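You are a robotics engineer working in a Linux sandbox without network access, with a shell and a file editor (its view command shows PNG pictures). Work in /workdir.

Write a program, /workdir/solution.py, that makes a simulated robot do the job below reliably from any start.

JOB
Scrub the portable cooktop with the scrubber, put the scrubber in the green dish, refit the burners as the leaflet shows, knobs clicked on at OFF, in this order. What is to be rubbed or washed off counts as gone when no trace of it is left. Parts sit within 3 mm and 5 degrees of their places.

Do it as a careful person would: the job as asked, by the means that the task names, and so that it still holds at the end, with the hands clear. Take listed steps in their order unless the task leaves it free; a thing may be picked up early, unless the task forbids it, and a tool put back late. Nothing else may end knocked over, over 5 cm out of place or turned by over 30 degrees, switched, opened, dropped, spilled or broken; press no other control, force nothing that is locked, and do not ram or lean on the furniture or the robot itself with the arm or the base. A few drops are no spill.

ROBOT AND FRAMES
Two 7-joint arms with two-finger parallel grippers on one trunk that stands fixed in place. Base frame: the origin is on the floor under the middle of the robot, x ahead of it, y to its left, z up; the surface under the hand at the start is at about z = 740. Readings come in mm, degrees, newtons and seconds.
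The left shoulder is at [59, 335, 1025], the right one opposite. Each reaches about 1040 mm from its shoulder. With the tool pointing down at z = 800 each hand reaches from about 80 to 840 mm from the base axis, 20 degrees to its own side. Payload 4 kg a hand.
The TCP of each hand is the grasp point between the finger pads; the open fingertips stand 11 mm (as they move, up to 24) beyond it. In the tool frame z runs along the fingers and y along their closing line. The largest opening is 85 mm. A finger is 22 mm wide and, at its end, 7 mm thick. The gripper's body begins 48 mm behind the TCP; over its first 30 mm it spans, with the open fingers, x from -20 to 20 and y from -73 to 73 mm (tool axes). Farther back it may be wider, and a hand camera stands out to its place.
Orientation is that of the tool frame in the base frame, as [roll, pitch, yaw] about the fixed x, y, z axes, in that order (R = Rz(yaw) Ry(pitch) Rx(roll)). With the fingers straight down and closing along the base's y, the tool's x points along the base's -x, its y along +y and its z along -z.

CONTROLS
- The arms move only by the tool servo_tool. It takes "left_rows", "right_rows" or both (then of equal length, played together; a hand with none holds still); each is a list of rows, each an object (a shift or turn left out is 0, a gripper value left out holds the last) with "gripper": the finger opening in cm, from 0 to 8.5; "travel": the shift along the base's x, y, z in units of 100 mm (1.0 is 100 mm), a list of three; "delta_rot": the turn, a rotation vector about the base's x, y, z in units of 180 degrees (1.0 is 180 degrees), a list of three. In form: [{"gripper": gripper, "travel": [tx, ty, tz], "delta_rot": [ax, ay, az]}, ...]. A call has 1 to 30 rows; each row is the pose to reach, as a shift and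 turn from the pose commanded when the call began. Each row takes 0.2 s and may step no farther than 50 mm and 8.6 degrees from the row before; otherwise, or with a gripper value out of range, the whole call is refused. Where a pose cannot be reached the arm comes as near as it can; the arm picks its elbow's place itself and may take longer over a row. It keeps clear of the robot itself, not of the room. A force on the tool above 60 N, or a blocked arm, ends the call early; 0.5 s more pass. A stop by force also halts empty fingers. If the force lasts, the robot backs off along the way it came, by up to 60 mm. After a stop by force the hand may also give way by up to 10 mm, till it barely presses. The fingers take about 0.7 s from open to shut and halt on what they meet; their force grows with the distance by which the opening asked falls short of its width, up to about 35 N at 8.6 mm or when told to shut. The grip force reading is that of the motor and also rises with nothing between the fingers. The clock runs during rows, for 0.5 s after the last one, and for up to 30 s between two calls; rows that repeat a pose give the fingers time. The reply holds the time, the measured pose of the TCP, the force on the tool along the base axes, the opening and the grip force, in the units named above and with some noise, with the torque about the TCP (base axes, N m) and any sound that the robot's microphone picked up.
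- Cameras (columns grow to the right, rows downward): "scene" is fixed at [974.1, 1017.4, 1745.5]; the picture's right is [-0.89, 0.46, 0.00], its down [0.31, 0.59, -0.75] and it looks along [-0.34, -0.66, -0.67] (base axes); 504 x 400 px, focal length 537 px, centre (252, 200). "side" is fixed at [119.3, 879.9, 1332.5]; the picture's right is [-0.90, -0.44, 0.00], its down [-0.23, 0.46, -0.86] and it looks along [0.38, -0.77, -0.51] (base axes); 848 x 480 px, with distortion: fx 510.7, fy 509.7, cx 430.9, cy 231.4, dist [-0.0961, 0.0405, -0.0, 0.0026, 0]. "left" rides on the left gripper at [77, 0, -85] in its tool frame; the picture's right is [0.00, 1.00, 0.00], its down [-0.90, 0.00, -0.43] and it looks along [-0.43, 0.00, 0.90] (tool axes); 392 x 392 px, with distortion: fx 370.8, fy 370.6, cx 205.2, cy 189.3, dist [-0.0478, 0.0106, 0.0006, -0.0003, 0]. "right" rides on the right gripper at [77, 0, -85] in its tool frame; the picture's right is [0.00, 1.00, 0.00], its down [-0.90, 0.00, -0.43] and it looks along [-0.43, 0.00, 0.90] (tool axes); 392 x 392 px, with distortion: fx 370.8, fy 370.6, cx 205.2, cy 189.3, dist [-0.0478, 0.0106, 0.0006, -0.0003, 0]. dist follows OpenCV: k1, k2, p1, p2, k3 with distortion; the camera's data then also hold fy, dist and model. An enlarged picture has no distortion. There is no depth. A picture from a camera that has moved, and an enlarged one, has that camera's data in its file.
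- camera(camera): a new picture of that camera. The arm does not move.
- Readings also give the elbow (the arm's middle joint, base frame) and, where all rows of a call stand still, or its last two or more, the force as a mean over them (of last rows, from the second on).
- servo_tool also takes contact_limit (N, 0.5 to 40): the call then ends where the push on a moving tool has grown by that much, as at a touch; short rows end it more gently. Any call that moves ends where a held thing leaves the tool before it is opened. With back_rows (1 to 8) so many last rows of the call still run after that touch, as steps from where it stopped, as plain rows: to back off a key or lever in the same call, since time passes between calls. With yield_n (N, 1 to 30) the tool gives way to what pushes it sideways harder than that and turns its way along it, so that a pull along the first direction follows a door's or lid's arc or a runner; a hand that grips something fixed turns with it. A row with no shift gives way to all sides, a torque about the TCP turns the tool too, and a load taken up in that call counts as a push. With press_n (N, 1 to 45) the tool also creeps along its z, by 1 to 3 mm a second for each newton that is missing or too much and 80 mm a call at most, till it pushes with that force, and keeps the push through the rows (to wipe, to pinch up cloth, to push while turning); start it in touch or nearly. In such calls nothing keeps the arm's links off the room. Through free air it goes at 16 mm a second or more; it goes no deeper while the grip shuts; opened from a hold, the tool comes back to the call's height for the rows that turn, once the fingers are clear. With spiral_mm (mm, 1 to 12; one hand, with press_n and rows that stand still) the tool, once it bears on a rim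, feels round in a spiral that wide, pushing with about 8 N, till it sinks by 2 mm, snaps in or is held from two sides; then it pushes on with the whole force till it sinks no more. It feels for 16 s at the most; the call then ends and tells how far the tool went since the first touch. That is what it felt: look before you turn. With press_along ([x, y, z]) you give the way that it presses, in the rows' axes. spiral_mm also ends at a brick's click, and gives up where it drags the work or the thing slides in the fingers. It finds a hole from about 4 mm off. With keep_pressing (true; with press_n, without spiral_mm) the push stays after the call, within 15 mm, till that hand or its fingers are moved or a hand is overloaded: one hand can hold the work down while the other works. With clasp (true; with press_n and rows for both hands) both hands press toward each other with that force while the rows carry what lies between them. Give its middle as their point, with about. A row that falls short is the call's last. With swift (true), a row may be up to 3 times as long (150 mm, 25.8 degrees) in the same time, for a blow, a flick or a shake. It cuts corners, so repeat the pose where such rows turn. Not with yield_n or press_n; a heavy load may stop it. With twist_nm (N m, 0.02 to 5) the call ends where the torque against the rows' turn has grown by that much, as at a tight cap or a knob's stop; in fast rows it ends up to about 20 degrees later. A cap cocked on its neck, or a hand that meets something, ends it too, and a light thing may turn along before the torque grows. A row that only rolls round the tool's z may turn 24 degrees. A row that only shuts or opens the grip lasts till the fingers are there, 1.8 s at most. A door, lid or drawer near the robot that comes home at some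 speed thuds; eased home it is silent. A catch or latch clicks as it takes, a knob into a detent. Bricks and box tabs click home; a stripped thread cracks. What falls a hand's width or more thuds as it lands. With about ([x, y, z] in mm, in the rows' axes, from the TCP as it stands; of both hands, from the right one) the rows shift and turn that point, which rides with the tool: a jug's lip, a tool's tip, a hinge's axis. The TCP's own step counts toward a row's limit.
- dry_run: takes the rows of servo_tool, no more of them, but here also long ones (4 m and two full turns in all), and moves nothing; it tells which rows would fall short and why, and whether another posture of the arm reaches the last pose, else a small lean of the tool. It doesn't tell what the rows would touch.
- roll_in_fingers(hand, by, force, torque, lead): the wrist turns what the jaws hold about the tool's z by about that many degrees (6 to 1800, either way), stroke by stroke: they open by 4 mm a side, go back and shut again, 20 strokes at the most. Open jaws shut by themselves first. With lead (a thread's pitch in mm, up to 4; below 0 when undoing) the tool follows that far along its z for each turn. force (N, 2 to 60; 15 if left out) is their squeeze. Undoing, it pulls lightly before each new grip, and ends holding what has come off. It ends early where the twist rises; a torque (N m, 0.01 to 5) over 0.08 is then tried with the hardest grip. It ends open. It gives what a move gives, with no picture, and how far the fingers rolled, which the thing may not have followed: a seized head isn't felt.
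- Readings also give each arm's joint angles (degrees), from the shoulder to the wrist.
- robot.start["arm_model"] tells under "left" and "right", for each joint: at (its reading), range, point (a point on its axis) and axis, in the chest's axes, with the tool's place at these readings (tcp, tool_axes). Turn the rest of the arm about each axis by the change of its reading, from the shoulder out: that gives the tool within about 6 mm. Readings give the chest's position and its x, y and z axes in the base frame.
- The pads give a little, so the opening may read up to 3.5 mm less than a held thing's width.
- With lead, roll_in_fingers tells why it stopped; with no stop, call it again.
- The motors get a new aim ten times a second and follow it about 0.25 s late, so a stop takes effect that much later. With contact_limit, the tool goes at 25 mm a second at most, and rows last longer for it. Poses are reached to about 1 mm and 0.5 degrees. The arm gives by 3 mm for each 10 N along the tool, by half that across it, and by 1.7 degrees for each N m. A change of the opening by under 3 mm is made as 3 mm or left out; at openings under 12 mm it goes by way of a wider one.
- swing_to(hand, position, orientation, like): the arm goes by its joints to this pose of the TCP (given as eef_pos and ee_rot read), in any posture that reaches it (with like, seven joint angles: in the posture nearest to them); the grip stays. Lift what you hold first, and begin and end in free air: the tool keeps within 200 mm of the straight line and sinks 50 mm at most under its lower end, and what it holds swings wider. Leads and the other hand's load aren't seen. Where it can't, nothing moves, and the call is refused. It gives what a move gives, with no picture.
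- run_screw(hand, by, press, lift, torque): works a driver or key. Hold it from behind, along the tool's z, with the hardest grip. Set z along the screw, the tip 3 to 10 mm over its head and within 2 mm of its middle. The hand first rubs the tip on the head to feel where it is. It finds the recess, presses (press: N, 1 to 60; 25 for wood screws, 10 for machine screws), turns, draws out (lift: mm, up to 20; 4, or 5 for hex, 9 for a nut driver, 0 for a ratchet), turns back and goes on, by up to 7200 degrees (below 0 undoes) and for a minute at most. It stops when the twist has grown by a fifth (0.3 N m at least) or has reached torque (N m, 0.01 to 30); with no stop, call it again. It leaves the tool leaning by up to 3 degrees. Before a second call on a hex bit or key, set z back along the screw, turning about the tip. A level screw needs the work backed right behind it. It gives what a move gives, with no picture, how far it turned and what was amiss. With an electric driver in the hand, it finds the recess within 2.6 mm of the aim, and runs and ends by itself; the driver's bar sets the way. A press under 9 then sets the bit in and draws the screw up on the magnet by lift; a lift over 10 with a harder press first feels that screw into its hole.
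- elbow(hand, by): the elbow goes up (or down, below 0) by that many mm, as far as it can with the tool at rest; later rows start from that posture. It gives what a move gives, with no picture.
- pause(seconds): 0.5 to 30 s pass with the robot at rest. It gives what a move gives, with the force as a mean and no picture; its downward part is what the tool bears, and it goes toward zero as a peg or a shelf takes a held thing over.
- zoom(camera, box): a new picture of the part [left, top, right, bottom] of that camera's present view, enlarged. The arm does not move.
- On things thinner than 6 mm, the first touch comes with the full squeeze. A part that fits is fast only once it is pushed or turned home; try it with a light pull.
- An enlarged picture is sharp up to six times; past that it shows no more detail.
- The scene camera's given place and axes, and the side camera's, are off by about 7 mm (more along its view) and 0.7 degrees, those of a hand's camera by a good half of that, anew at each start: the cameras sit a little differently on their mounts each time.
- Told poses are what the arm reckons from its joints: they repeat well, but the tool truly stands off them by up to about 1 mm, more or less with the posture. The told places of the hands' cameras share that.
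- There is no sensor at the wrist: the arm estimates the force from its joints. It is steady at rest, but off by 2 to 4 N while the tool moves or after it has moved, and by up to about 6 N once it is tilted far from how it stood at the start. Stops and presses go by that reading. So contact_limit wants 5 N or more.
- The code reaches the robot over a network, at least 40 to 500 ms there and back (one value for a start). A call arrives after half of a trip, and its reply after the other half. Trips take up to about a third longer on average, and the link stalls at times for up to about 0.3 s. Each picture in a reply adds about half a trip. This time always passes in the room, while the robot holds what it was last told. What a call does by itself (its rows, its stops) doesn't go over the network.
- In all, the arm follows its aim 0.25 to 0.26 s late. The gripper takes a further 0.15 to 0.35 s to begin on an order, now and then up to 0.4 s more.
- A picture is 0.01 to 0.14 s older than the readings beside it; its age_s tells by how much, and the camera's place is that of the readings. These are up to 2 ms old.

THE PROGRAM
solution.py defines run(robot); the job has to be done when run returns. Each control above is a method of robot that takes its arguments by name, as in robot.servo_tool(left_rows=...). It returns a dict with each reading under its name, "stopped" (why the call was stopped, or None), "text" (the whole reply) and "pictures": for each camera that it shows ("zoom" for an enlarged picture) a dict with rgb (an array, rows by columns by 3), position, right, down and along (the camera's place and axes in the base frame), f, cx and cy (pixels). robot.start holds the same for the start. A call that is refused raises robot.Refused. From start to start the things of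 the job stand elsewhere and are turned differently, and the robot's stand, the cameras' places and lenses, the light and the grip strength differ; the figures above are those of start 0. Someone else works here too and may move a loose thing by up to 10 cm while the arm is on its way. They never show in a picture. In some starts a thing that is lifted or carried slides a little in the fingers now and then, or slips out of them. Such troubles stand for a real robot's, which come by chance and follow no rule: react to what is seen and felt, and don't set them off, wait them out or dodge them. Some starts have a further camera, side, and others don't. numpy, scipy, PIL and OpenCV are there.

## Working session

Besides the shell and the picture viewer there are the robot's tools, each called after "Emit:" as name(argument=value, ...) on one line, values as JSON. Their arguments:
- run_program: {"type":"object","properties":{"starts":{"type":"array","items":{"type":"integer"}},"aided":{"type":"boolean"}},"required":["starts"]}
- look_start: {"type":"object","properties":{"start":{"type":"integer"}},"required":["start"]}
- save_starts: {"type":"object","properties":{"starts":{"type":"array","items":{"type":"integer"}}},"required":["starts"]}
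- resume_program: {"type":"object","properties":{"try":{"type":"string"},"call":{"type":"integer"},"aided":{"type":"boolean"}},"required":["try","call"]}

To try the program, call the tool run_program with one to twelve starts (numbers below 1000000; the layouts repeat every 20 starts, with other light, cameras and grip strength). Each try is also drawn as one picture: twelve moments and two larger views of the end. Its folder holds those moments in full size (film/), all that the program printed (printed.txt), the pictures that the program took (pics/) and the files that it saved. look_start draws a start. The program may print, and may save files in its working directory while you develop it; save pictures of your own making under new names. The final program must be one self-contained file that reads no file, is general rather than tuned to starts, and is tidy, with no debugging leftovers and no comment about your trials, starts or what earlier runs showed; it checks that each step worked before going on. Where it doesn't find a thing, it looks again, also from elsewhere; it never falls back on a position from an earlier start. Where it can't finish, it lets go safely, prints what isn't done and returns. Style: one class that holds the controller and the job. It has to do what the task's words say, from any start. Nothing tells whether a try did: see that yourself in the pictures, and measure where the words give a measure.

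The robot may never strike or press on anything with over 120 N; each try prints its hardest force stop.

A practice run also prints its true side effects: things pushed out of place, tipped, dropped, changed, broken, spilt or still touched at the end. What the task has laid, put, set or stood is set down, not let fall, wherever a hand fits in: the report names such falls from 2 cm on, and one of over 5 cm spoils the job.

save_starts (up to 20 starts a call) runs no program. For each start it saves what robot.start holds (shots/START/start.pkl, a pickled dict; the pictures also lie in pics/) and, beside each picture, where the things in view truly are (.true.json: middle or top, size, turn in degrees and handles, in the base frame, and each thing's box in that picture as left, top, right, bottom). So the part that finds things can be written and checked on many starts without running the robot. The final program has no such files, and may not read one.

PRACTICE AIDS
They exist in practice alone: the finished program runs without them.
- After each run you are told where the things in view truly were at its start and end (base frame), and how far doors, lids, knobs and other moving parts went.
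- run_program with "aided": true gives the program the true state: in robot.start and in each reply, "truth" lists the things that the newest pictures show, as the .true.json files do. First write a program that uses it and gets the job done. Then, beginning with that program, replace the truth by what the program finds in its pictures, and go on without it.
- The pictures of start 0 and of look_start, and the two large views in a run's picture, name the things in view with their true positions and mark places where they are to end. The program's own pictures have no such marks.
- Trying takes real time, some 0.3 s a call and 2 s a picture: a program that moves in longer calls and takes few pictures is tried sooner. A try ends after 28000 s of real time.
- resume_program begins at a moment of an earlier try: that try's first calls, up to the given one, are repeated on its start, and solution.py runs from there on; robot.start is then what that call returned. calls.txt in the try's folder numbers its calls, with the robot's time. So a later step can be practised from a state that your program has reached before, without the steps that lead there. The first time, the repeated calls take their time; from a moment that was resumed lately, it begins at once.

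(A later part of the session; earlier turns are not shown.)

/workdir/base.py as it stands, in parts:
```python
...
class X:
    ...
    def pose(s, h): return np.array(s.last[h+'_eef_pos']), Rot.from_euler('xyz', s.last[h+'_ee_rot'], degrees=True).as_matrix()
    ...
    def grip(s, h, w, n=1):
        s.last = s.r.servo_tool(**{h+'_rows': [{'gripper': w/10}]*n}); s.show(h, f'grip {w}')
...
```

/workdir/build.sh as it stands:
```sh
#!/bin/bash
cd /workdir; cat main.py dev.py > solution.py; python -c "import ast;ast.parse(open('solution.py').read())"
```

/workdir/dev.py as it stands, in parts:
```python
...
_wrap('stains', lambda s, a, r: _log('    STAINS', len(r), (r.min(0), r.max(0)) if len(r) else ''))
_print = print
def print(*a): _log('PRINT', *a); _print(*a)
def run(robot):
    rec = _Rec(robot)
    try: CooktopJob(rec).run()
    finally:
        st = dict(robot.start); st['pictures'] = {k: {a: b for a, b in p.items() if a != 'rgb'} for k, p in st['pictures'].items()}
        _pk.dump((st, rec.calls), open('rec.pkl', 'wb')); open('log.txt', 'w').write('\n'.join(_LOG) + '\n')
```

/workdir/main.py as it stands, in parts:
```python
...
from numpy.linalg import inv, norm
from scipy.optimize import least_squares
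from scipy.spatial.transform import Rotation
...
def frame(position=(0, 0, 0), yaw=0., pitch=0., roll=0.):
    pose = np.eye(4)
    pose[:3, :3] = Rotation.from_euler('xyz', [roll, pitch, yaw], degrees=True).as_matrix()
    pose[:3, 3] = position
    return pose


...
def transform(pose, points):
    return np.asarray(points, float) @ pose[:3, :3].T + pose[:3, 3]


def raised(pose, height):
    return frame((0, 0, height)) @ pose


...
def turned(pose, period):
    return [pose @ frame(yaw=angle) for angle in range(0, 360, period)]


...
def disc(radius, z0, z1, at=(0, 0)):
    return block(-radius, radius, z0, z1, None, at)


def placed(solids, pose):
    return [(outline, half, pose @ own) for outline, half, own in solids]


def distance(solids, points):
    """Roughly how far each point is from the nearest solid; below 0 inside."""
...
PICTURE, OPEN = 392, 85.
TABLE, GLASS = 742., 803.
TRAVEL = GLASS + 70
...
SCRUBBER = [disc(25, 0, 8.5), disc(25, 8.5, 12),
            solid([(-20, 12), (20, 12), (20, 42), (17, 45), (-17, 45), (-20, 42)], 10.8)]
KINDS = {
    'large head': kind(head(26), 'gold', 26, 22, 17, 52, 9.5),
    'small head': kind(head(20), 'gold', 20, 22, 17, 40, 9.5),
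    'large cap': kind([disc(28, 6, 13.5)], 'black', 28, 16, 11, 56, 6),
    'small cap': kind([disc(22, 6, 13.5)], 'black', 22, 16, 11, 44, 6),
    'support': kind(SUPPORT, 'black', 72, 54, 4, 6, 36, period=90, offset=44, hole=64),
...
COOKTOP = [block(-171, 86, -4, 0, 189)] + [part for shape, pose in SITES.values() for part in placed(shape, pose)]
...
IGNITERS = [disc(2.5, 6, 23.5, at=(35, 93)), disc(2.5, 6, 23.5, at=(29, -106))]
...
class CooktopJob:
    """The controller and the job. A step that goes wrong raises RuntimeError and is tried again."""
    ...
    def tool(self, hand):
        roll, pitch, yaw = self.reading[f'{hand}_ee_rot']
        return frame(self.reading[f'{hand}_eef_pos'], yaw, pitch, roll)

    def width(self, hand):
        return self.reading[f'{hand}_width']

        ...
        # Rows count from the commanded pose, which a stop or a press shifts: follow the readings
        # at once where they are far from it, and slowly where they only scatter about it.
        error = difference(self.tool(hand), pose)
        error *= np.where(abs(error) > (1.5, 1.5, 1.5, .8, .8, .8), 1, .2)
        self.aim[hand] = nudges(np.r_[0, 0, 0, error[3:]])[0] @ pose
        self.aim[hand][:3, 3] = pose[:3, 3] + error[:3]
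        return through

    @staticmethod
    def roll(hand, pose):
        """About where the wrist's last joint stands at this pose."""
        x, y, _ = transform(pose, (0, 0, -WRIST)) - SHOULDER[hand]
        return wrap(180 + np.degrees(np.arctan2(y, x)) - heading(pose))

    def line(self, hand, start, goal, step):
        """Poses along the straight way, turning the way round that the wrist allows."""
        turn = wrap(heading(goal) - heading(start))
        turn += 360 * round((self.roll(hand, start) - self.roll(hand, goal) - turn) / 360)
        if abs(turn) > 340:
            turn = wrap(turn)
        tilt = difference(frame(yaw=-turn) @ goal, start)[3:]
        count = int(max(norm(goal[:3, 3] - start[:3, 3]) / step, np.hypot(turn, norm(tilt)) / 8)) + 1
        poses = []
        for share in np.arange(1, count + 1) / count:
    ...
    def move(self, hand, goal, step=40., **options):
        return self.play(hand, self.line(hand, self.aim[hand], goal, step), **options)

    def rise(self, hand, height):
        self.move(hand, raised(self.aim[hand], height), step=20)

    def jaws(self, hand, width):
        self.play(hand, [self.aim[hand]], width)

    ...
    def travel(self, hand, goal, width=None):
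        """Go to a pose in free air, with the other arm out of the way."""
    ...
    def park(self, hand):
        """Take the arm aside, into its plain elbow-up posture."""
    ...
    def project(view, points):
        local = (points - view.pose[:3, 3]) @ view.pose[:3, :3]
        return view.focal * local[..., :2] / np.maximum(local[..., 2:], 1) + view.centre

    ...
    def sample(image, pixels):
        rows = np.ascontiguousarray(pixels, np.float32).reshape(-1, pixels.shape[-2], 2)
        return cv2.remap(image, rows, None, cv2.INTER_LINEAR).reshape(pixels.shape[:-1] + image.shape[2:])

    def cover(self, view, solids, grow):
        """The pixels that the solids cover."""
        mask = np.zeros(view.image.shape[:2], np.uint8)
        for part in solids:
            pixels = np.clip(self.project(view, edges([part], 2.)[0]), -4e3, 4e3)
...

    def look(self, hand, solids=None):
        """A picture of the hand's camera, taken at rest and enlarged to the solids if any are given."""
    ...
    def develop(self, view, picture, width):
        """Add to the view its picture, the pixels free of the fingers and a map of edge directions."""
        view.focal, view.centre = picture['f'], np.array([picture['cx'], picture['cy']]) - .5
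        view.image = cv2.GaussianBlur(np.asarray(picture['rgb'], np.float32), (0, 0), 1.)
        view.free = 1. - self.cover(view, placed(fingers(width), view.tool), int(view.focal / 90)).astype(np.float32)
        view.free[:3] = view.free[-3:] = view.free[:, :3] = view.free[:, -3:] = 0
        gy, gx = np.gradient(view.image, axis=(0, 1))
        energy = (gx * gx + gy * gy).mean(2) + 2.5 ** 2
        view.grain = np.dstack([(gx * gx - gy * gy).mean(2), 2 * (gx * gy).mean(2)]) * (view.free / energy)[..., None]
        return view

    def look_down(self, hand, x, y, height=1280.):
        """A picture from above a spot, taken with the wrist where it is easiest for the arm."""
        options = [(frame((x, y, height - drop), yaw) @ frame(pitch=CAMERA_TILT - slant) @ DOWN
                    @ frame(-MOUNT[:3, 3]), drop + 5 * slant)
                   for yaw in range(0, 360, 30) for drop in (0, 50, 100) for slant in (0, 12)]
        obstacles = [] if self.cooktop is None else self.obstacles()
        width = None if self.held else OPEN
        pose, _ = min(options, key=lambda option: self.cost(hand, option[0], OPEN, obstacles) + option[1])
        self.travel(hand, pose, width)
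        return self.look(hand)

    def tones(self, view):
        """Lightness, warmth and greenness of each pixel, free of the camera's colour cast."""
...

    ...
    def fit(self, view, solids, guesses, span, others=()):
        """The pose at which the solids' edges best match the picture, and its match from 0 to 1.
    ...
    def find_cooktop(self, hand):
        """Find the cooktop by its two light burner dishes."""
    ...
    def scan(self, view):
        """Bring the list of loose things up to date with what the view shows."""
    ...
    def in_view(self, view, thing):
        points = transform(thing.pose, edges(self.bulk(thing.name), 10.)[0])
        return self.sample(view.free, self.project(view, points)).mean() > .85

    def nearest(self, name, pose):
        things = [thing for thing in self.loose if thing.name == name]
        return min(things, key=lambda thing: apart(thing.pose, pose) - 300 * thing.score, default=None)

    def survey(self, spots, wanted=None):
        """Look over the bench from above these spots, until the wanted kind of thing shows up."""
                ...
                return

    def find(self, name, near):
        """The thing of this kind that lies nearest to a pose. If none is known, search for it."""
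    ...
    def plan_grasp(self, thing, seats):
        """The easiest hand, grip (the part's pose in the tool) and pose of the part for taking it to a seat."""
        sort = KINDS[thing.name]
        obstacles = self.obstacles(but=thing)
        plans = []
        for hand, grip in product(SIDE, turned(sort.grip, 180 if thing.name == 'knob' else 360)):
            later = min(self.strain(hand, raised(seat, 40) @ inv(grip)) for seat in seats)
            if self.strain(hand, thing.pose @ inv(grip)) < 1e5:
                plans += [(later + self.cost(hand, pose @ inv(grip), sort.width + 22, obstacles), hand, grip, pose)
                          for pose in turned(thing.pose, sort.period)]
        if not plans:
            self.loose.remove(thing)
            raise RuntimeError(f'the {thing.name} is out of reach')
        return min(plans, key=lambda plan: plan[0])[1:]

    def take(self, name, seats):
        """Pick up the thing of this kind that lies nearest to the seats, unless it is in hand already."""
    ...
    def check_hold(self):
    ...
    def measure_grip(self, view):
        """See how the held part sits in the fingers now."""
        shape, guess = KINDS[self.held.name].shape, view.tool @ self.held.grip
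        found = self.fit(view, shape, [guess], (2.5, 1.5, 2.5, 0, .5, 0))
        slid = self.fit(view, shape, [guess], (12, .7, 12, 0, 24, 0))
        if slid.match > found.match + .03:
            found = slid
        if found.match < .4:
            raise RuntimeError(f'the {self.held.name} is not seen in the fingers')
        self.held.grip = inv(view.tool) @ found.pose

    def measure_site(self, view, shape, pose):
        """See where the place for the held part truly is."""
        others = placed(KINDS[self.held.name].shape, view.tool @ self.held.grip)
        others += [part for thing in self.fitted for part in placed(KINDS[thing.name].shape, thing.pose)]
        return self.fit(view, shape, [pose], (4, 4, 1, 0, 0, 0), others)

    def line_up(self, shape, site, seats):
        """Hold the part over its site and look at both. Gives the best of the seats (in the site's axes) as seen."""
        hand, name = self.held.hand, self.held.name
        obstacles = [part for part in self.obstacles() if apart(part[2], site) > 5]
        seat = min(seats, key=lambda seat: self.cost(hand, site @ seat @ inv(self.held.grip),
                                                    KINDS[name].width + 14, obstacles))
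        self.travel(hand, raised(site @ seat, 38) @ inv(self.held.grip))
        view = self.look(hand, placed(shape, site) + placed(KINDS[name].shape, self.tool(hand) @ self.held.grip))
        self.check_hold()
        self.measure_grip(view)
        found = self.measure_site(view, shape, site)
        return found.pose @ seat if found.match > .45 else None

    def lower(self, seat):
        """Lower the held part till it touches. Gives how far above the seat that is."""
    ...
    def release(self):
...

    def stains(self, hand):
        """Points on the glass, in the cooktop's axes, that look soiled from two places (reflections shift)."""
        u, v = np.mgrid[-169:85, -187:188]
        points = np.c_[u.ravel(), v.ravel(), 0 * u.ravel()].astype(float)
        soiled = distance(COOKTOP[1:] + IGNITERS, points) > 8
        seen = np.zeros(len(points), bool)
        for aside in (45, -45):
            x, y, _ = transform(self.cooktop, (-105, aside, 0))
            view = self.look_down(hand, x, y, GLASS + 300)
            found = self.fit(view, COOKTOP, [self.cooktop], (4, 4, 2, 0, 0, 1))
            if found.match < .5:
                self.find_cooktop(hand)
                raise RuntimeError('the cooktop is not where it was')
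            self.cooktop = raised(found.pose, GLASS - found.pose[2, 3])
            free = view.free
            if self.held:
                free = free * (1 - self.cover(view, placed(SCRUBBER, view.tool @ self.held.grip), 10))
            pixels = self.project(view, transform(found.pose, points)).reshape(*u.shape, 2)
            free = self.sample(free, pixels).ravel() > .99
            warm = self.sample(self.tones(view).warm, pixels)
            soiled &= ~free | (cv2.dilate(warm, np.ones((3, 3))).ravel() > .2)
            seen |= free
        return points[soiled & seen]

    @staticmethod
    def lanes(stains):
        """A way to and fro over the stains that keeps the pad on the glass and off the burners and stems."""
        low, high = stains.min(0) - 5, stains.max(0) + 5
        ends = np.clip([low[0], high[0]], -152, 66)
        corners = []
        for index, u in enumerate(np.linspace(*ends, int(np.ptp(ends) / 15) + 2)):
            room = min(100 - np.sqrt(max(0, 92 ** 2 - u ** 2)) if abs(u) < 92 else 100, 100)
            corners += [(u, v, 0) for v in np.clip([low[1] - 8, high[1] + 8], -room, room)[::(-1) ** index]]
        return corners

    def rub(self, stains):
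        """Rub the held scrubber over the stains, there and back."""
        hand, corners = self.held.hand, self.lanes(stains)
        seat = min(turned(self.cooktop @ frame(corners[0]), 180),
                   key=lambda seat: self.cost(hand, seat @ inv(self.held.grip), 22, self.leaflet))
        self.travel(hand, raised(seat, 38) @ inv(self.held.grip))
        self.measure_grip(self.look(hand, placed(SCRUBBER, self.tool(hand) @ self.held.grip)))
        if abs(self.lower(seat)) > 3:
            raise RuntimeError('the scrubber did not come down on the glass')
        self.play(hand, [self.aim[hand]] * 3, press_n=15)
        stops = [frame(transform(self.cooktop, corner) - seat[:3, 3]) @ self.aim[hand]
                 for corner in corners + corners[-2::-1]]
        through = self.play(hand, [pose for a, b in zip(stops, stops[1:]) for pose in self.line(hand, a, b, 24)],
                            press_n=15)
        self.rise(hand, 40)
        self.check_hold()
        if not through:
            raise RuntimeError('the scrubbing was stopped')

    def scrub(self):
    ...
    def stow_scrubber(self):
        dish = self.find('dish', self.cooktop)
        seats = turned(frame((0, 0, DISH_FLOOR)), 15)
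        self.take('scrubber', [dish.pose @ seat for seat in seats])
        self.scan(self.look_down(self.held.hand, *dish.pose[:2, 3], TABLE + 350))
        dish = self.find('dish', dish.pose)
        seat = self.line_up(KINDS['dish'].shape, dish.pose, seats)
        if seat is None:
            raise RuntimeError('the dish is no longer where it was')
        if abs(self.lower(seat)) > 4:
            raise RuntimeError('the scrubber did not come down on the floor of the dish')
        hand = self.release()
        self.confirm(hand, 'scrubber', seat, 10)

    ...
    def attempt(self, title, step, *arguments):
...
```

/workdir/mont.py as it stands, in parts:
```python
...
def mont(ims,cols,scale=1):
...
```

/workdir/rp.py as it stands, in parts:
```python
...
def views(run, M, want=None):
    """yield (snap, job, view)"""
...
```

View /workdir/v/a.png

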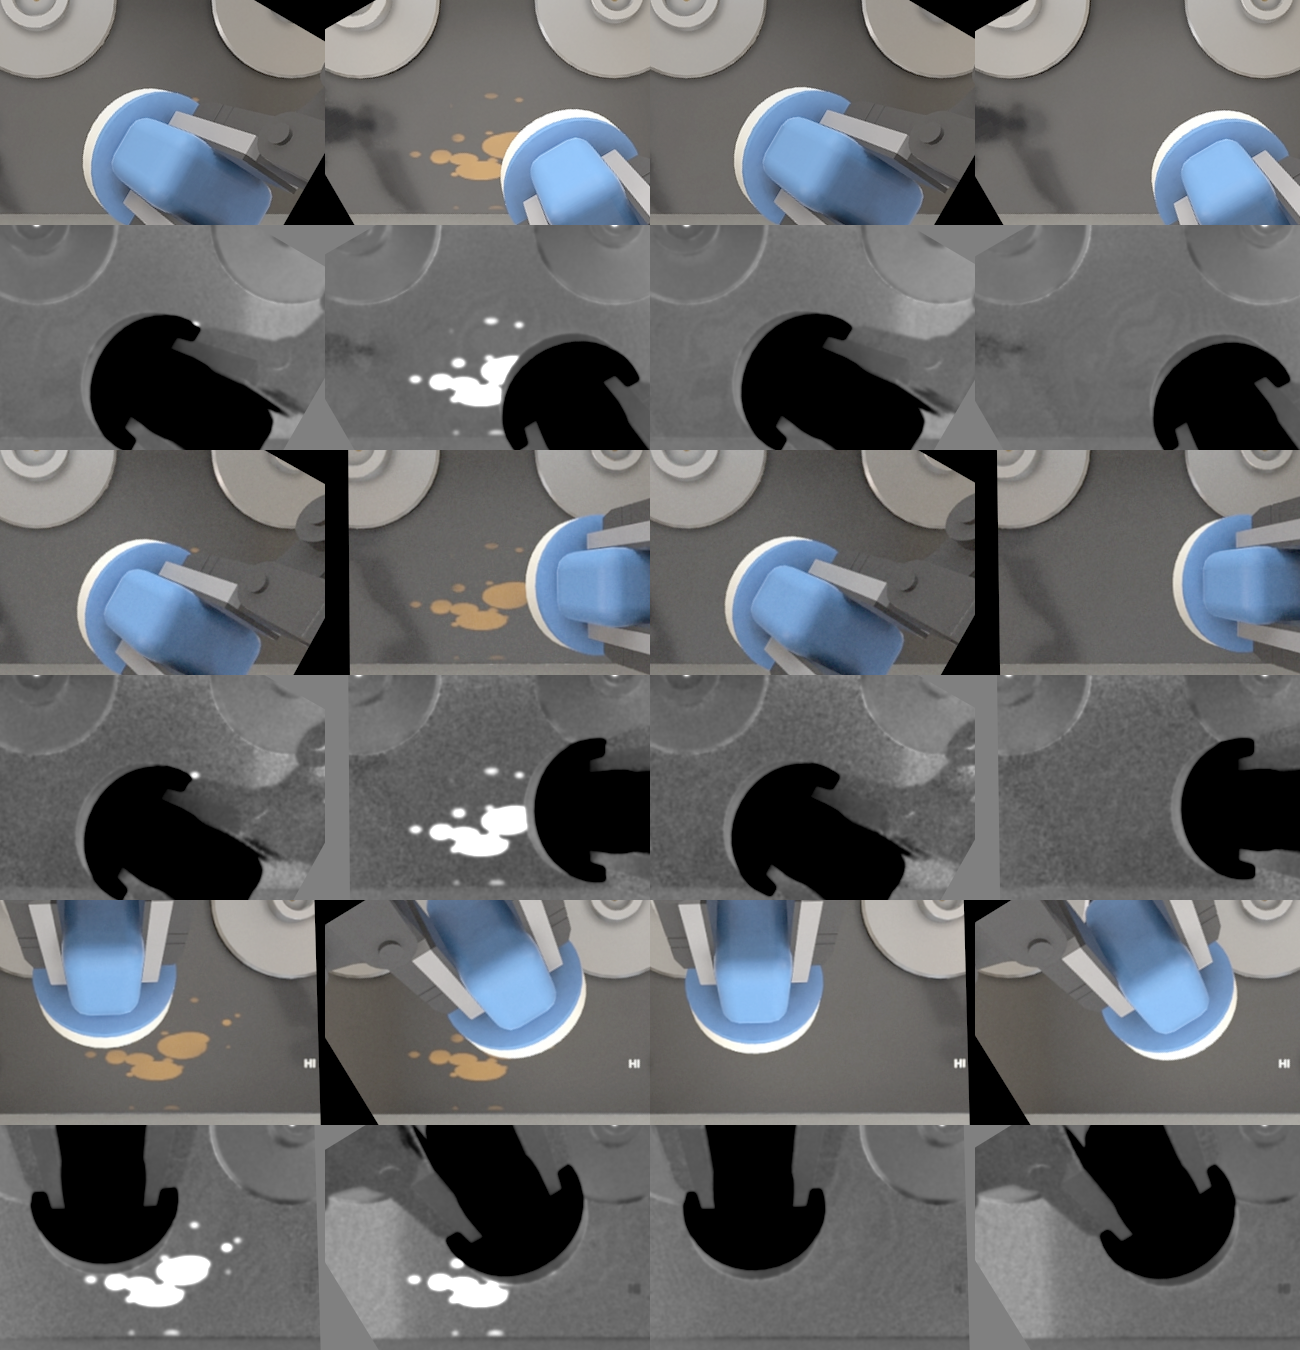

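```bash
cd /workdir && cp main.py main_v1.py && python - <<'E'
import re
s=open('main.py').read()
def rep(a,b,n=1):
    global s
    assert s.count(a)>=1,a
    assert n!=1 or s.count(a)==1,(s.count(a),a)
    s=s.replace(a,b)
rep("""        view.free[:3] = view.free[-3:] = view.free[:, :3] = view.free[:, -3:] = 0
""","""        view.free[:3] = view.free[-3:] = view.free[:, :3] = view.free[:, -3:] = 0
        view.beyond = view.free
        if self.held:
            view.beyond = view.free * (1 - self.cover(view, self.load(view.tool), 10))
""")
rep('''"""Add to the view its picture, the pixels free of the fingers and a map of edge directions."""''',
    '''"""Add to the view its picture, the pixels free of the fingers and of their load, and edge directions."""''')
rep("""    @staticmethod
    def bulk(name):
        return [disc(KINDS[name].radius, 0, KINDS[name].height)]
""","""    @staticmethod
    def bulk(name):
        return [disc(KINDS[name].radius, 0, KINDS[name].height)]

    def load(self, tool):
        \"\"\"The solids of the held part, with the tool at this pose.\"\"\"
        return placed(KINDS[self.held.name].shape, tool @ self.held.grip)
""")
rep("for slant in (0, 12)]","for slant in ((15,) if self.held else (0, 12))]")
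rep("return self.sample(view.free, self.project(view, points)).mean() > .85","return self.sample(view.beyond, self.project(view, points)).mean() > .85")
rep("""            self.loose.remove(thing)
            raise RuntimeError(f'the {thing.name} is out of reach')""","""            self.forget(thing)
            raise RuntimeError(f'the {thing.name} is out of reach')""")
rep("        self.loose.remove(thing)\n","        self.forget(thing)\n")
rep("""    def nearest(self, name, pose):""","""    def forget(self, thing):
        self.loose = [other for other in self.loose if other is not thing]

    def nearest(self, name, pose):""")
rep("""        others = placed(KINDS[self.held.name].shape, view.tool @ self.held.grip)
        others += [part for thing in self.fitted for part in placed(KINDS[thing.name].shape, thing.pose)]
        return self.fit(view, shape, [pose], (4, 4, 1, 0, 0, 0), others)""","""        others = [part for thing in self.fitted for part in placed(KINDS[thing.name].shape, thing.pose)]
        return self.fit(view, shape, [pose], (4, 4, 1, 0, 0, 0), others + self.load(view.tool))""")
rep("placed(shape, site) + placed(KINDS[name].shape, self.tool(hand) @ self.held.grip))","placed(shape, site) + self.load(self.tool(hand)))")
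rep("self.look(hand, placed(SCRUBBER, self.tool(hand) @ self.held.grip))","self.look(hand, self.load(self.tool(hand)))")
rep("""        slid = self.fit(view, shape, [guess], (12, .7, 12, 0, 24, 0))
        if slid.match > found.match + .03:""","""        slid = self.fit(view, shape, [guess], (12, .7, 12, 0, 24 * (self.held.name != 'scrubber'), 0))
        if slid.match > found.match + .05:""")
a=s.index("    def stains(self, hand):"); b=s.index("    def rub(self, stains):")
s=s[:a]+'''    def stains(self, hand):
        """Points on the glass, in the cooktop's axes, that look soiled from several places (reflections shift)."""
        u, v = np.mgrid[-169:85, -187:188]
        points = np.dstack([u, v, 0 * u]).astype(float)
        soiled = distance(COOKTOP[1:] + IGNITERS, points.reshape(-1, 3)).reshape(u.shape) > 8
        front = soiled & (u < -55) & (abs(v) < 100)
        sightings = np.zeros(u.shape)
        for spot in ((-115, 40), (-115, -40), (-115, 0), (-70, 70), (-70, -70), (-160, 0)):
            x, y, _ = transform(self.cooktop, (*spot, 0))
            view = self.look_down(hand, x, y, GLASS + 370)
            found = self.fit(view, COOKTOP, [self.cooktop], (4, 4, 2, 0, 0, 1))
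            if found.match < .5:
                self.find_cooktop(hand)
                raise RuntimeError('the cooktop is not where it was')
            self.cooktop = raised(found.pose, GLASS - found.pose[2, 3])
            pixels = self.project(view, transform(found.pose, points))
            seen = self.sample(view.beyond, pixels) > .99
            warm = self.sample(self.tones(view).warm, pixels)
            marks = (warm > .3) | (warm - median_filter(warm, 11) > .09)
            soiled &= ~seen | binary_dilation(marks)
            sightings += seen
            if sightings[front].min() >= 2:
                break
        return points[soiled & (sightings >= 2)]

    @staticmethod
    def lanes(stains):
        """A way to and fro over the stains and round them that keeps the pad on the glass, off burners and stems."""
        low, high = stains.min(0) - 20, stains.max(0) + 20
        ends = np.clip([low[0], high[0]], -153, 66)
        corners = []
        for index, u in enumerate(np.linspace(*ends, int(np.ptp(ends) / 15) + 2)):
            room = 100 - np.sqrt(max(0, 93 ** 2 - u ** 2))
            corners += [(u, v, 0) for v in np.clip([low[1], high[1]], -room, room)[::(-1) ** index]]
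        return corners

'''+s[b:]
rep("from scipy.optimize","from scipy.ndimage import binary_dilation, median_filter\nfrom scipy.optimize")
rep("""        self.scan(self.look_down(self.held.hand, *dish.pose[:2, 3], TABLE + 350))
        dish = self.find('dish', dish.pose)
        seat = self.line_up(KINDS['dish'].shape, dish.pose, seats)
        if seat is None:
            raise""","""        seat = self.line_up(KINDS['dish'].shape, dish.pose, seats)
        if seat is None:
            self.forget(dish)
            self.survey([dish.pose[:2, 3]])
            raise""")
open('main.py','w').write(s)
d=open('dev.py').read()
d=d.replace("_print = print","""import copy as _copy
_SNAP = []
_dev = CooktopJob.develop
def _develop(self, view, picture, width):
    _SNAP.append(dict(n=len(self.robot.calls), who=_sys._getframe(2).f_code.co_name + '<' + _sys._getframe(3).f_code.co_name, view=_copy.deepcopy(vars(view)), width=width,
                      picture={k: v for k, v in picture.items() if k != 'rgb'}, state=_copy.deepcopy({k: v for k, v in vars(self).items() if k not in ('robot', 'reading')})))
    return _dev(self, view, picture, width)
CooktopJob.develop = _develop
_print = print""").replace("_pk.dump((st,","_pk.dump(_SNAP, open('snap.pkl', 'wb')); _pk.dump((st,")
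open('dev.py','w').write(d)
E
cat > a3.py <<'E'
import main as M, rp, cv2, numpy as np, sys
from mont import mont
from main import *
ims=[]
for run in sys.argv[1:]:
  for s,J,v in rp.views(run,M,lambda s:'stains' in s['who']):
    f=J.fit(v,M.COOKTOP,[J.cooktop],(4,4,2,0,0,1))
    u,w=np.mgrid[-169:85,-187:188]; points=np.dstack([u,w,0*u]).astype(float)
    px=J.project(v,M.transform(f.pose,points))
    ok = distance(COOKTOP[1:] + IGNITERS, points.reshape(-1, 3)).reshape(u.shape) > 8
    im=J.sample(v.raw,px); im=(255*(im/255.)**.6).astype(np.uint8)
    warm=J.sample(J.tones(v).warm,px); seen=J.sample(v.beyond,px)>.99
    marks = (warm > .3) | (warm - median_filter(warm, 11) > .09)
    im[~(seen&ok)]//=3; im[marks&seen&ok]=(0,0,255)
    ims.append(im[::-1,::-1])
cv2.imwrite('v/a.png',mont(ims,4,.9))
E
python a3.py 010 011_start101 011_start102 011_start104
```

```text
(no output)
```

View /workdir/v/a.png

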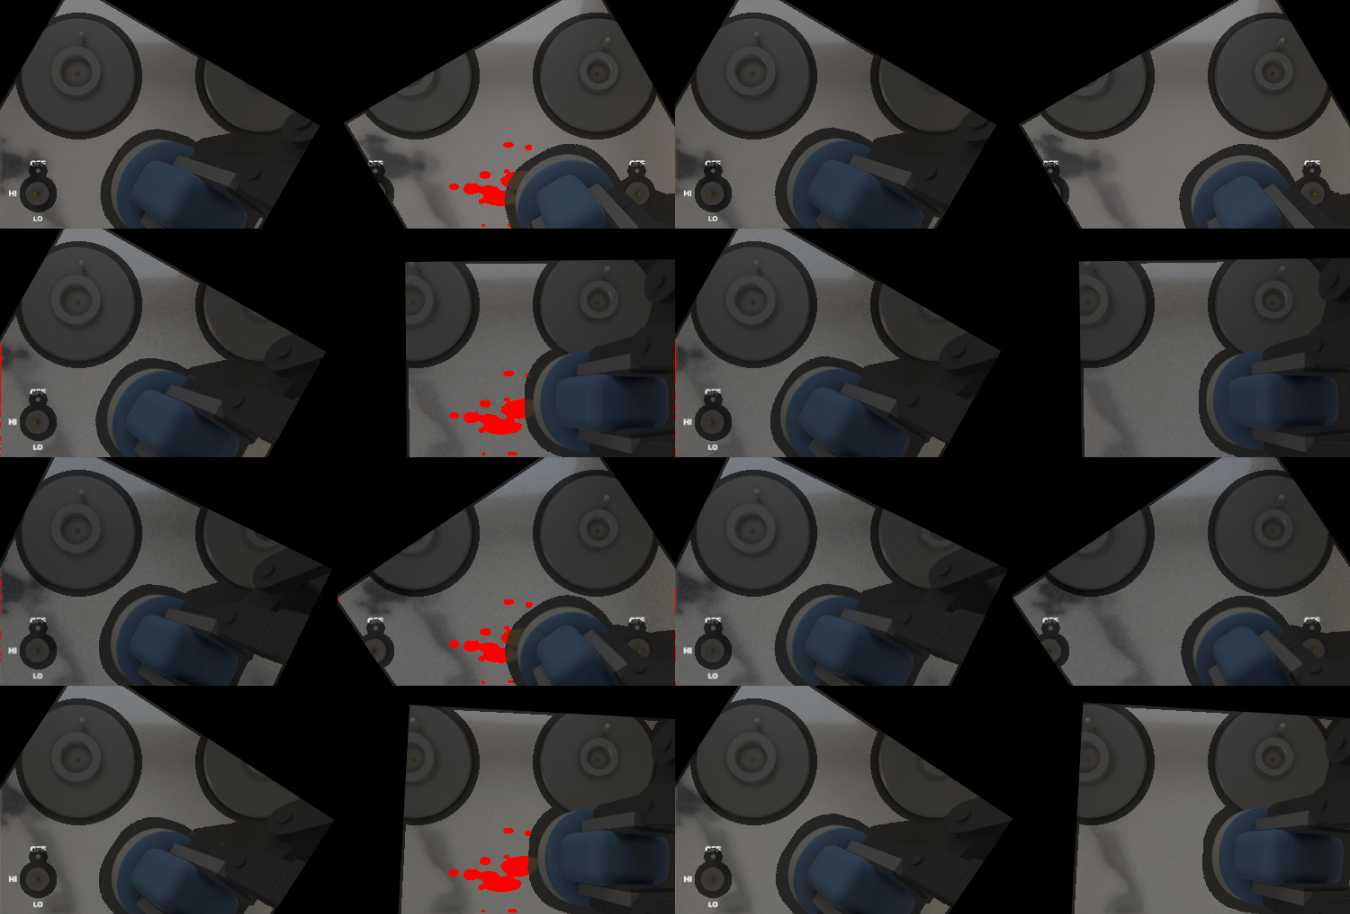

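```bash
cd /workdir && cat > ed.py <<'E'
s=open('main.py').read()
def rep(a,b):
    global s
    assert s.count(a)==1,(s.count(a),a)
    s=s.replace(a,b)
def between(a,b,new):
    global s
    i=s.index(a); j=s.index(b,i+1); s=s[:i]+new+s[j:]
def save(): open('main.py','w').write(s)
E
python - <<'E'
import ed
from ed import rep,between,save
rep("np.mgrid[-169:85, -187:188]","np.mgrid[-169:83, -184:185]")
between("    def scrub(self):","    def stow_scrubber",'''    def scrub(self):
        self.take('scrubber', turned(self.cooktop @ frame((-120, 0, 0)), 180))
        stains = np.r_[self.stains(self.held.hand), FRONT]
        for _ in range(3):
            self.rub(stains)
            stains = self.stains(self.held.hand)
            if len(stains) < 3:
                return
        raise RuntimeError('marks are still seen on the glass')

''')
rep("DISH_FLOOR = 5.\n","FRONT = [(-150, -60, 0), (-90, 60, 0)]\nDISH_FLOOR = 5.\n")
rep("grip=grip, origin=self.aim[hand])","grip=grip, origin=self.aim[hand], failures=0)")
between("    def recover(self):","    # ------------------------------------------------------------ the job",'''    def put_back(self):
        """Set the held part down where it came from."""
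        held = self.held
        self.travel(held.hand, raised(held.origin, 30))
        self.move(held.hand, raised(held.origin, -10), step=4, contact_limit=6)
        self.loose.append(Record(name=held.name, pose=self.tool(held.hand) @ held.grip, score=1.))
        self.release()

    def recover(self):
        """After a mishap: get the hands up and clear. A part that has failed twice is set down for a new grip."""
        for hand in self.busy:
            if not self.held:
                self.jaws(hand, min(self.width(hand) + 16, OPEN))
            self.rise(hand, np.clip(TRAVEL + 60 - self.tool(hand)[2, 3], 0, 150))
        self.check_hold()
        if self.held:
            self.held.failures += 1
            if self.held.failures >= 2:
                self.put_back()

''')
between("    def attempt(self","    def run(self):",'''    def attempt(self, title, step, *arguments):
        for again in range(8):
            try:
                if again:
                    self.recover()
                step(*arguments)
                return True
            except (RuntimeError, self.robot.Refused) as trouble:
                print(f'{title}: {trouble}')
        return False

    def finish(self):
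        """Put back whatever is still held, and take the hands away."""
        if self.held:
            self.put_back()
        for hand in list(self.busy):
            self.park(hand)

''')
rep("        self.finish()\n","        self.attempt('take the hands away', self.finish)\n")
rep("        if abs(self.lower(seat)) > 3:","        if abs(self.lower(seat)) > 5:")
rep("        if abs(self.lower(seat)) > 4:","        if abs(self.lower(seat)) > 6:")
rep("        if self.held:\n            return\n        sort = KINDS[name]","        if self.held:\n            return\n        sort = KINDS[name]")
save()
E
./build.sh
```

```text
(no output)
```

Emit:
run_program(starts=[105,106,107,108,109,110,111,123])

```text
start 105: the program ran to its end; ended at 412 s after 241 calls; force stops 0; side effects: hob scrubber was dropped, not set down; picture: runs/012_start105/film.png
truly, at the start (base frame, mm): scrubber middle [535.0, -418.0, 762.0], turned 7.0 degrees; portable cooktop middle [413.0, 106.0, 783.0], turned -91.0 degrees; green dish top [582.0, -165.0, 749.0], turned -90.0 degrees; large burner head middle [494.0, 490.0, 755.0], turned -90.0 degrees; large burner cap middle [494.0, 395.0, 752.0], turned -90.0 degrees; pan support middle [375.0, 440.0, 771.0], turned -90.0 degrees; small burner head middle [498.0, -196.0, 755.0], turned 131.0 degrees; small burner cap middle [494.0, -265.0, 752.0], turned -90.0 degrees; pan support middle [375.0, -220.0, 771.0], turned -90.0 degrees; burner knob middle [579.0, 439.0, 758.0], turned -178.0 degrees; burner knob middle [693.0, 376.0, 754.0], turned -146.0 degrees; scrubber tray middle [462.0, -220.0, 745.0], turned -90.0 degrees; green dish middle [582.0, -165.0, 752.0], turned -90.0 degrees; knob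 tray middle [462.0, 440.0, 745.0], turned -90.0 degrees
truly, at the end (base frame, mm): scrubber middle [554.0, 33.0, 759.0], turned 79.0 degrees; portable cooktop middle [413.0, 106.0, 783.0], turned -91.0 degrees; green dish top [582.0, -165.0, 749.0], turned -90.0 degrees; large burner head middle [494.0, 490.0, 755.0], turned -90.0 degrees; large burner cap middle [494.0, 395.0, 752.0], turned -90.0 degrees; pan support middle [375.0, 440.0, 771.0], turned -90.0 degrees; small burner head middle [498.0, -196.0, 755.0], turned 131.0 degrees; small burner cap middle [494.0, -265.0, 752.0], turned -90.0 degrees; pan support middle [375.0, -220.0, 771.0], turned -90.0 degrees; burner knob middle [579.0, 439.0, 758.0], turned -178.0 degrees; burner knob middle [693.0, 376.0, 754.0], turned -146.0 degrees; knob tray middle [462.0, 440.0, 745.0], turned -90.0 degrees; scrubber tray middle [462.0, -220.0, 745.0], turned -90.0 degrees; green dish middle [582.0, -165.0, 752.0], turned -90.0 degrees
put the scrubber in the dish: the scrubber slipped out of the fingers
put the scrubber in the dish: the scrubber is no longer where it was
put the scrubber in the dish: the scrubber is no longer where it was
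put the scrubber in the dish: the scrubber is no longer where it was
put the scrubber in the dish: the scrubber is no longer where it was
put the scrubber in the dish: the scrubber is no longer where it was
put the scrubber in the dish: the scrubber is no longer where it was
put the scrubber in the dish: the scrubber is no longer where it was
Not done: put the scrubber in the dish; fit the small head on the small burner; fit the large head on the large burner; fit the large cap on the large burner; fit the small cap on the small burner; fit the support on the small burner; fit the support on the large burner; fit the knob on the large stem; fit the knob on the small stem

start 106: the program ran to its end; ended at 534 s after 332 calls; force stops 0; side effects: none; picture: runs/012_start106/film.png
truly, at the start (base frame, mm): scrubber middle [448.0, -458.0, 762.0], turned -91.0 degrees; portable cooktop middle [480.0, 56.0, 783.0], turned -89.0 degrees; green dish top [582.0, -215.0, 749.0], turned -90.0 degrees; large burner head middle [493.0, 413.0, 755.0], turned 4.0 degrees; large burner cap middle [481.0, 340.0, 752.0], turned -88.0 degrees; pan support middle [360.0, 380.0, 771.0], turned -88.0 degrees; small burner head middle [494.0, -220.0, 755.0], turned -90.0 degrees; small burner cap middle [510.0, -327.0, 752.0], turned 42.0 degrees; pan support middle [375.0, -270.0, 771.0], turned -90.0 degrees; burner knob middle [587.0, 478.0, 758.0], turned 70.0 degrees; burner knob middle [594.0, 319.0, 758.0], turned 39.0 degrees; green dish middle [582.0, -215.0, 752.0], turned -90.0 degrees; scrubber tray middle [462.0, -270.0, 745.0], turned -90.0 degrees; portable cooktop leaflet middle [794.0, 118.0, 873.0], turned -101.0 degrees; knob tray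 middle [447.0, 384.0, 745.0], turned -88.0 degrees
truly, at the end (base frame, mm): scrubber middle [583.0, -215.0, 771.0], turned -75.0 degrees; portable cooktop middle [480.0, 56.0, 783.0], turned -89.0 degrees; green dish top [582.0, -215.0, 749.0], turned -90.0 degrees; large burner head middle [513.0, 157.0, 822.0], turned 8.0 degrees; large burner cap middle [513.0, 157.0, 835.0], turned -102.0 degrees; pan support middle [513.0, 156.0, 830.0], turned -89.0 degrees; small burner head middle [517.0, -43.0, 822.0], turned -87.0 degrees; small burner cap middle [517.0, -43.0, 835.0], turned 55.0 degrees; pan support middle [517.0, -44.0, 830.0], turned -89.0 degrees; burner knob middle [387.0, -90.0, 820.0], turned -89.0 degrees; burner knob middle [382.0, 200.0, 820.0], turned -89.0 degrees; knob tray middle [447.0, 384.0, 745.0], turned -88.0 degrees; scrubber tray middle [462.0, -270.0, 745.0], turned -90.0 degrees; green dish middle [582.0, -215.0, 752.0], turned -90.0 degrees
fit the large head on the large burner: the large head is no longer where it was
fit the knob on the small stem: the knob slipped out of the fingers
The job is done.

start 107: the program ran to its end; ended at 494 s after 315 calls; force stops 0; side effects: none; picture: runs/012_start107/film.png
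truly, at the start (base frame, mm): scrubber middle [693.0, -385.0, 762.0], turned -46.0 degrees; portable cooktop middle [484.0, 109.0, 783.0], turned -85.0 degrees; green dish top [632.0, -165.0, 749.0], turned -90.0 degrees; large burner head middle [549.0, 496.0, 755.0], turned -95.0 degrees; large burner cap middle [541.0, 401.0, 752.0], turned -95.0 degrees; pan support middle [420.0, 424.0, 771.0], turned 0.0 degrees; small burner head middle [544.0, -170.0, 755.0], turned -90.0 degrees; small burner cap middle [544.0, -265.0, 752.0], turned -90.0 degrees; pan support middle [425.0, -220.0, 771.0], turned -90.0 degrees; burner knob middle [638.0, 524.0, 758.0], turned -133.0 degrees; burner knob middle [655.0, 370.0, 758.0], turned 38.0 degrees; knob tray middle [513.0, 449.0, 745.0], turned -95.0 degrees; scrubber tray middle [512.0, -220.0, 745.0], turned -90.0 degrees; portable cooktop leaflet middle [841.0, 96.0, 873.0], turned -83.0 degrees; green dish middle [632.0, -165.0, 752.0], turned -90.0 degrees
truly, at the end (base frame, mm): scrubber middle [632.0, -165.0, 771.0], turned -75.0 degrees; portable cooktop middle [484.0, 109.0, 783.0], turned -85.0 degrees; green dish top [632.0, -165.0, 749.0], turned -90.0 degrees; large burner head middle [510.0, 211.0, 822.0], turned -120.0 degrees; large burner cap middle [510.0, 212.0, 835.0], turned -120.0 degrees; pan support middle [509.0, 211.0, 830.0], turned 5.0 degrees; small burner head middle [528.0, 12.0, 822.0], turned -84.0 degrees; small burner cap middle [529.0, 12.0, 835.0], turned -81.0 degrees; pan support middle [527.0, 12.0, 830.0], turned -85.0 degrees; burner knob middle [402.0, -44.0, 820.0], turned -85.0 degrees; burner knob middle [376.0, 245.0, 820.0], turned -85.0 degrees; knob tray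 middle [513.0, 449.0, 745.0], turned -95.0 degrees; scrubber tray middle [512.0, -220.0, 745.0], turned -90.0 degrees; green dish middle [632.0, -165.0, 752.0], turned -90.0 degrees
fit the small head on the small burner: the small head slipped out of the fingers
fit the small cap on the small burner: the small cap slipped out of the fingers
The job is done.

start 108: the program ran to its end; ended at 502 s after 282 calls; force stops 0; side effects: none; picture: runs/012_start108/film.png
truly, at the start (base frame, mm): scrubber middle [586.0, -359.0, 766.0], turned 15.0 degrees; portable cooktop middle [471.0, 10.0, 783.0], turned -88.0 degrees; green dish top [589.0, -266.0, 749.0], turned -88.0 degrees; large burner head middle [505.0, 399.0, 755.0], turned 90.0 degrees; large burner cap middle [505.0, 281.0, 752.0], turned 41.0 degrees; pan support middle [378.0, 345.0, 771.0], turned -92.0 degrees; small burner head middle [501.0, -274.0, 755.0], turned -88.0 degrees; small burner cap middle [512.0, -357.0, 752.0], turned -14.0 degrees; pan support middle [384.0, -329.0, 771.0], turned -88.0 degrees; burner knob middle [597.0, 402.0, 758.0], turned 126.0 degrees; burner knob middle [601.0, 314.0, 758.0], turned 125.0 degrees; knob tray middle [465.0, 342.0, 745.0], turned -92.0 degrees; scrubber tray middle [471.0, -326.0, 745.0], turned -88.0 degrees; green dish middle [589.0, -266.0, 752.0], turned -88.0 degrees; portable cooktop leaflet middle [810.0, 26.0, 873.0], turned -93.0 degrees
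truly, at the end (base frame, mm): scrubber middle [589.0, -266.0, 771.0], turned 105.0 degrees; portable cooktop middle [471.0, 10.0, 783.0], turned -88.0 degrees; green dish top [589.0, -266.0, 749.0], turned -88.0 degrees; large burner head middle [502.0, 111.0, 822.0], turned 46.0 degrees; large burner cap middle [502.0, 110.0, 835.0], turned 57.0 degrees; pan support middle [502.0, 110.0, 830.0], turned -88.0 degrees; small burner head middle [508.0, -89.0, 822.0], turned -86.0 degrees; small burner cap middle [508.0, -90.0, 835.0], turned 3.0 degrees; pan support middle [507.0, -90.0, 830.0], turned 2.0 degrees; burner knob middle [370.0, 152.0, 820.0], turned -88.0 degrees; burner knob middle [379.0, -138.0, 820.0], turned -88.0 degrees; scrubber tray middle [471.0, -326.0, 745.0], turned -88.0 degrees; knob tray middle [465.0, 342.0, 745.0], turned -92.0 degrees; green dish middle [589.0, -266.0, 752.0], turned -88.0 degrees
fit the large cap on the large burner: the large cap did not drop into its seat
The job is done.

start 109: the program ran to its end; ended at 478 s after 292 calls; force stops 0; side effects: none; picture: runs/012_start109/film.png
truly, at the start (base frame, mm): scrubber middle [612.0, -252.0, 766.0], turned 8.0 degrees; portable cooktop middle [418.0, 113.0, 783.0], turned -92.0 degrees; green dish top [592.0, -162.0, 749.0], turned -91.0 degrees; large burner head middle [471.0, 488.0, 755.0], turned -89.0 degrees; large burner cap middle [472.0, 393.0, 752.0], turned -89.0 degrees; pan support middle [353.0, 436.0, 771.0], turned -89.0 degrees; small burner head middle [503.0, -166.0, 755.0], turned -91.0 degrees; small burner cap middle [502.0, -261.0, 752.0], turned -91.0 degrees; pan support middle [384.0, -215.0, 771.0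], turned -91.0 degrees; burner knob middle [712.0, 530.0, 754.0], turned 158.0 degrees; burner knob middle [555.0, 473.0, 758.0], turned -144.0 degrees; scrubber tray middle [471.0, -216.0, 745.0], turned -91.0 degrees; knob tray middle [440.0, 437.0, 745.0], turned -89.0 degrees; green dish middle [592.0, -162.0, 752.0], turned -91.0 degrees; portable cooktop leaflet middle [783.0, 151.0, 873.0], turned -107.0 degrees
truly, at the end (base frame, mm): scrubber middle [593.0, -162.0, 771.0], turned 105.0 degrees; portable cooktop middle [418.0, 113.0, 783.0], turned -92.0 degrees; green dish top [592.0, -162.0, 749.0], turned -91.0 degrees; large burner head middle [455.0, 213.0, 822.0], turned -119.0 degrees; large burner cap middle [455.0, 213.0, 835.0], turned -121.0 degrees; pan support middle [454.0, 212.0, 830.0], turned -92.0 degrees; small burner head middle [450.0, 13.0, 822.0], turned -91.0 degrees; small burner cap middle [449.0, 13.0, 835.0], turned -92.0 degrees; pan support middle [449.0, 11.0, 830.0], turned -91.0 degrees; burner knob middle [317.0, -29.0, 820.0], turned -91.0 degrees; burner knob middle [326.0, 261.0, 820.0], turned -92.0 degrees; knob tray middle [440.0, 437.0, 745.0], turned -89.0 degrees; scrubber tray middle [471.0, -216.0, 745.0], turned -91.0 degrees; green dish middle [592.0, -162.0, 752.0], turned -91.0 degrees
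scrub the cooktop: the scrubber is no longer where it was
fit the support on the small burner: the support did not drop into its seat
The job is done.

start 110: the program ran to its end; ended at 450 s after 273 calls; force stops 0; side effects: none; picture: runs/012_start110/film.png
truly, at the start (base frame, mm): scrubber middle [639.0, -355.0, 766.0], turned -105.0 degrees; portable cooktop middle [522.0, 57.0, 783.0], turned -90.0 degrees; green dish top [625.0, -227.0, 749.0], turned -93.0 degrees; large burner head middle [544.0, 440.0, 755.0], turned -90.0 degrees; large burner cap middle [544.0, 345.0, 752.0], turned -90.0 degrees; pan support middle [425.0, 390.0, 771.0], turned -90.0 degrees; small burner head middle [535.0, -245.0, 755.0], turned -55.0 degrees; small burner cap middle [533.0, -323.0, 752.0], turned -93.0 degrees; pan support middle [416.0, -272.0, 771.0], turned -93.0 degrees; burner knob middle [549.0, 579.0, 754.0], turned 170.0 degrees; burner knob middle [611.0, 365.0, 758.0], turned -144.0 degrees; scrubber tray middle [503.0, -276.0, 745.0], turned -93.0 degrees; green dish middle [625.0, -227.0, 752.0], turned -93.0 degrees; knob tray middle [512.0, 390.0, 745.0], turned -90.0 degrees; portable cooktop leaflet middle [829.0, 88.0, 873.0], turned -97.0 degrees
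truly, at the end (base frame, mm): scrubber middle [626.0, -227.0, 771.0], turned -75.0 degrees; portable cooktop middle [522.0, 57.0, 783.0], turned -90.0 degrees; green dish top [625.0, -227.0, 749.0], turned -93.0 degrees; large burner head middle [556.0, 157.0, 822.0], turned -119.0 degrees; large burner cap middle [556.0, 157.0, 835.0], turned -104.0 degrees; pan support middle [555.0, 157.0, 830.0], turned -90.0 degrees; small burner head middle [557.0, -43.0, 822.0], turned -69.0 degrees; small burner cap middle [556.0, -44.0, 835.0], turned -77.0 degrees; pan support middle [557.0, -44.0, 830.0], turned -90.0 degrees; burner knob middle [427.0, -89.0, 820.0], turned -89.0 degrees; burner knob middle [425.0, 201.0, 820.0], turned -90.0 degrees; knob tray middle [512.0, 390.0, 745.0], turned -90.0 degrees; scrubber tray middle [503.0, -276.0, 745.0], turned -93.0 degrees; green dish middle [625.0, -227.0, 752.0], turned -93.0 degrees
The job is done.

start 111: the program ran to its end; ended at 461 s after 275 calls; force stops 0; side effects: none; picture: runs/012_start111/film.png
truly, at the start (base frame, mm): scrubber middle [675.0, -289.0, 762.0], turned -2.0 degrees; portable cooktop middle [480.0, 170.0, 783.0], turned -92.0 degrees; green dish top [580.0, -114.0, 749.0], turned -90.0 degrees; large burner head middle [494.0, 540.0, 755.0], turned -90.0 degrees; large burner cap middle [494.0, 445.0, 752.0], turned -90.0 degrees; pan support middle [375.0, 490.0, 771.0], turned -90.0 degrees; small burner head middle [492.0, -119.0, 755.0], turned -90.0 degrees; small burner cap middle [496.0, -200.0, 752.0], turned 9.0 degrees; pan support middle [374.0, -170.0, 771.0], turned -90.0 degrees; burner knob middle [581.0, 477.0, 758.0], turned 33.0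 degrees; burner knob middle [716.0, 389.0, 754.0], turned -118.0 degrees; scrubber tray middle [461.0, -169.0, 745.0], turned -90.0 degrees; knob tray middle [462.0, 490.0, 745.0], turned -90.0 degrees; green dish middle [580.0, -114.0, 752.0], turned -90.0 degrees
truly, at the end (base frame, mm): scrubber middle [581.0, -113.0, 771.0], turned -60.0 degrees; portable cooktop middle [480.0, 170.0, 783.0], turned -92.0 degrees; green dish top [580.0, -114.0, 749.0], turned -90.0 degrees; large burner head middle [519.0, 268.0, 822.0], turned -122.0 degrees; large burner cap middle [518.0, 269.0, 835.0], turned -107.0 degrees; pan support middle [518.0, 268.0, 830.0], turned -92.0 degrees; small burner head middle [510.0, 68.0, 822.0], turned -107.0 degrees; small burner cap middle [510.0, 68.0, 835.0], turned 3.0 degrees; pan support middle [509.0, 68.0, 830.0], turned -92.0 degrees; burner knob middle [390.0, 318.0, 820.0], turned -92.0 degrees; burner knob middle [379.0, 28.0, 820.0], turned -93.0 degrees; knob tray middle [462.0, 490.0, 745.0], turned -90.0 degrees; scrubber tray middle [461.0, -169.0, 745.0], turned -90.0 degrees; green dish middle [580.0, -114.0, 752.0], turned -90.0 degrees
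The job is done.

start 123: the program ran to its end; ended at 443 s after 272 calls; force stops 0; side effects: none; picture: runs/012_start123/film.png
truly, at the start (base frame, mm): scrubber middle [536.0, -392.0, 766.0], turned -50.0 degrees; portable cooktop middle [379.0, 12.0, 783.0], turned 89.0 degrees; green dish top [523.0, -273.0, 749.0], turned -94.0 degrees; large burner head middle [430.0, 400.0, 755.0], turned -94.0 degrees; large burner cap middle [424.0, 305.0, 752.0], turned -94.0 degrees; pan support middle [308.0, 358.0, 771.0], turned -94.0 degrees; small burner head middle [434.0, -271.0, 755.0], turned -94.0 degrees; small burner cap middle [427.0, -366.0, 752.0], turned -94.0 degrees; pan support middle [312.0, -312.0, 771.0], turned -94.0 degrees; burner knob middle [541.0, 415.0, 758.0], turned 143.0 degrees; burner knob middle [507.0, 334.0, 758.0], turned -135.0 degrees; green dish middle [523.0, -273.0, 752.0], turned -94.0 degrees; scrubber tray middle [399.0, -319.0, 745.0], turned -94.0 degrees; knob tray middle [395.0, 352.0, 745.0], turned -94.0 degrees; portable cooktop leaflet middle [754.0, 45.0, 873.0], turned -101.0 degrees
truly, at the end (base frame, mm): scrubber middle [523.0, -273.0, 771.0], turned -75.0 degrees; portable cooktop middle [379.0, 12.0, 783.0], turned 89.0 degrees; green dish top [523.0, -273.0, 749.0], turned -94.0 degrees; large burner head middle [343.0, -87.0, 822.0], turned -155.0 degrees; large burner cap middle [343.0, -87.0, 835.0], turned -140.0 degrees; pan support middle [348.0, 114.0, 830.0], turned 179.0 degrees; small burner head middle [348.0, 113.0, 822.0], turned -95.0 degrees; small burner cap middle [348.0, 113.0, 835.0], turned -81.0 degrees; pan support middle [342.0, -88.0, 830.0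], turned -92.0 degrees; burner knob middle [479.0, 154.0, 820.0], turned 89.0 degrees; burner knob middle [472.0, -135.0, 820.0], turned 89.0 degrees; green dish middle [523.0, -273.0, 752.0], turned -94.0 degrees; scrubber tray middle [399.0, -319.0, 745.0], turned -94.0 degrees; knob tray middle [395.0, 352.0, 745.0], turned -94.0 degrees
The job is done.
```

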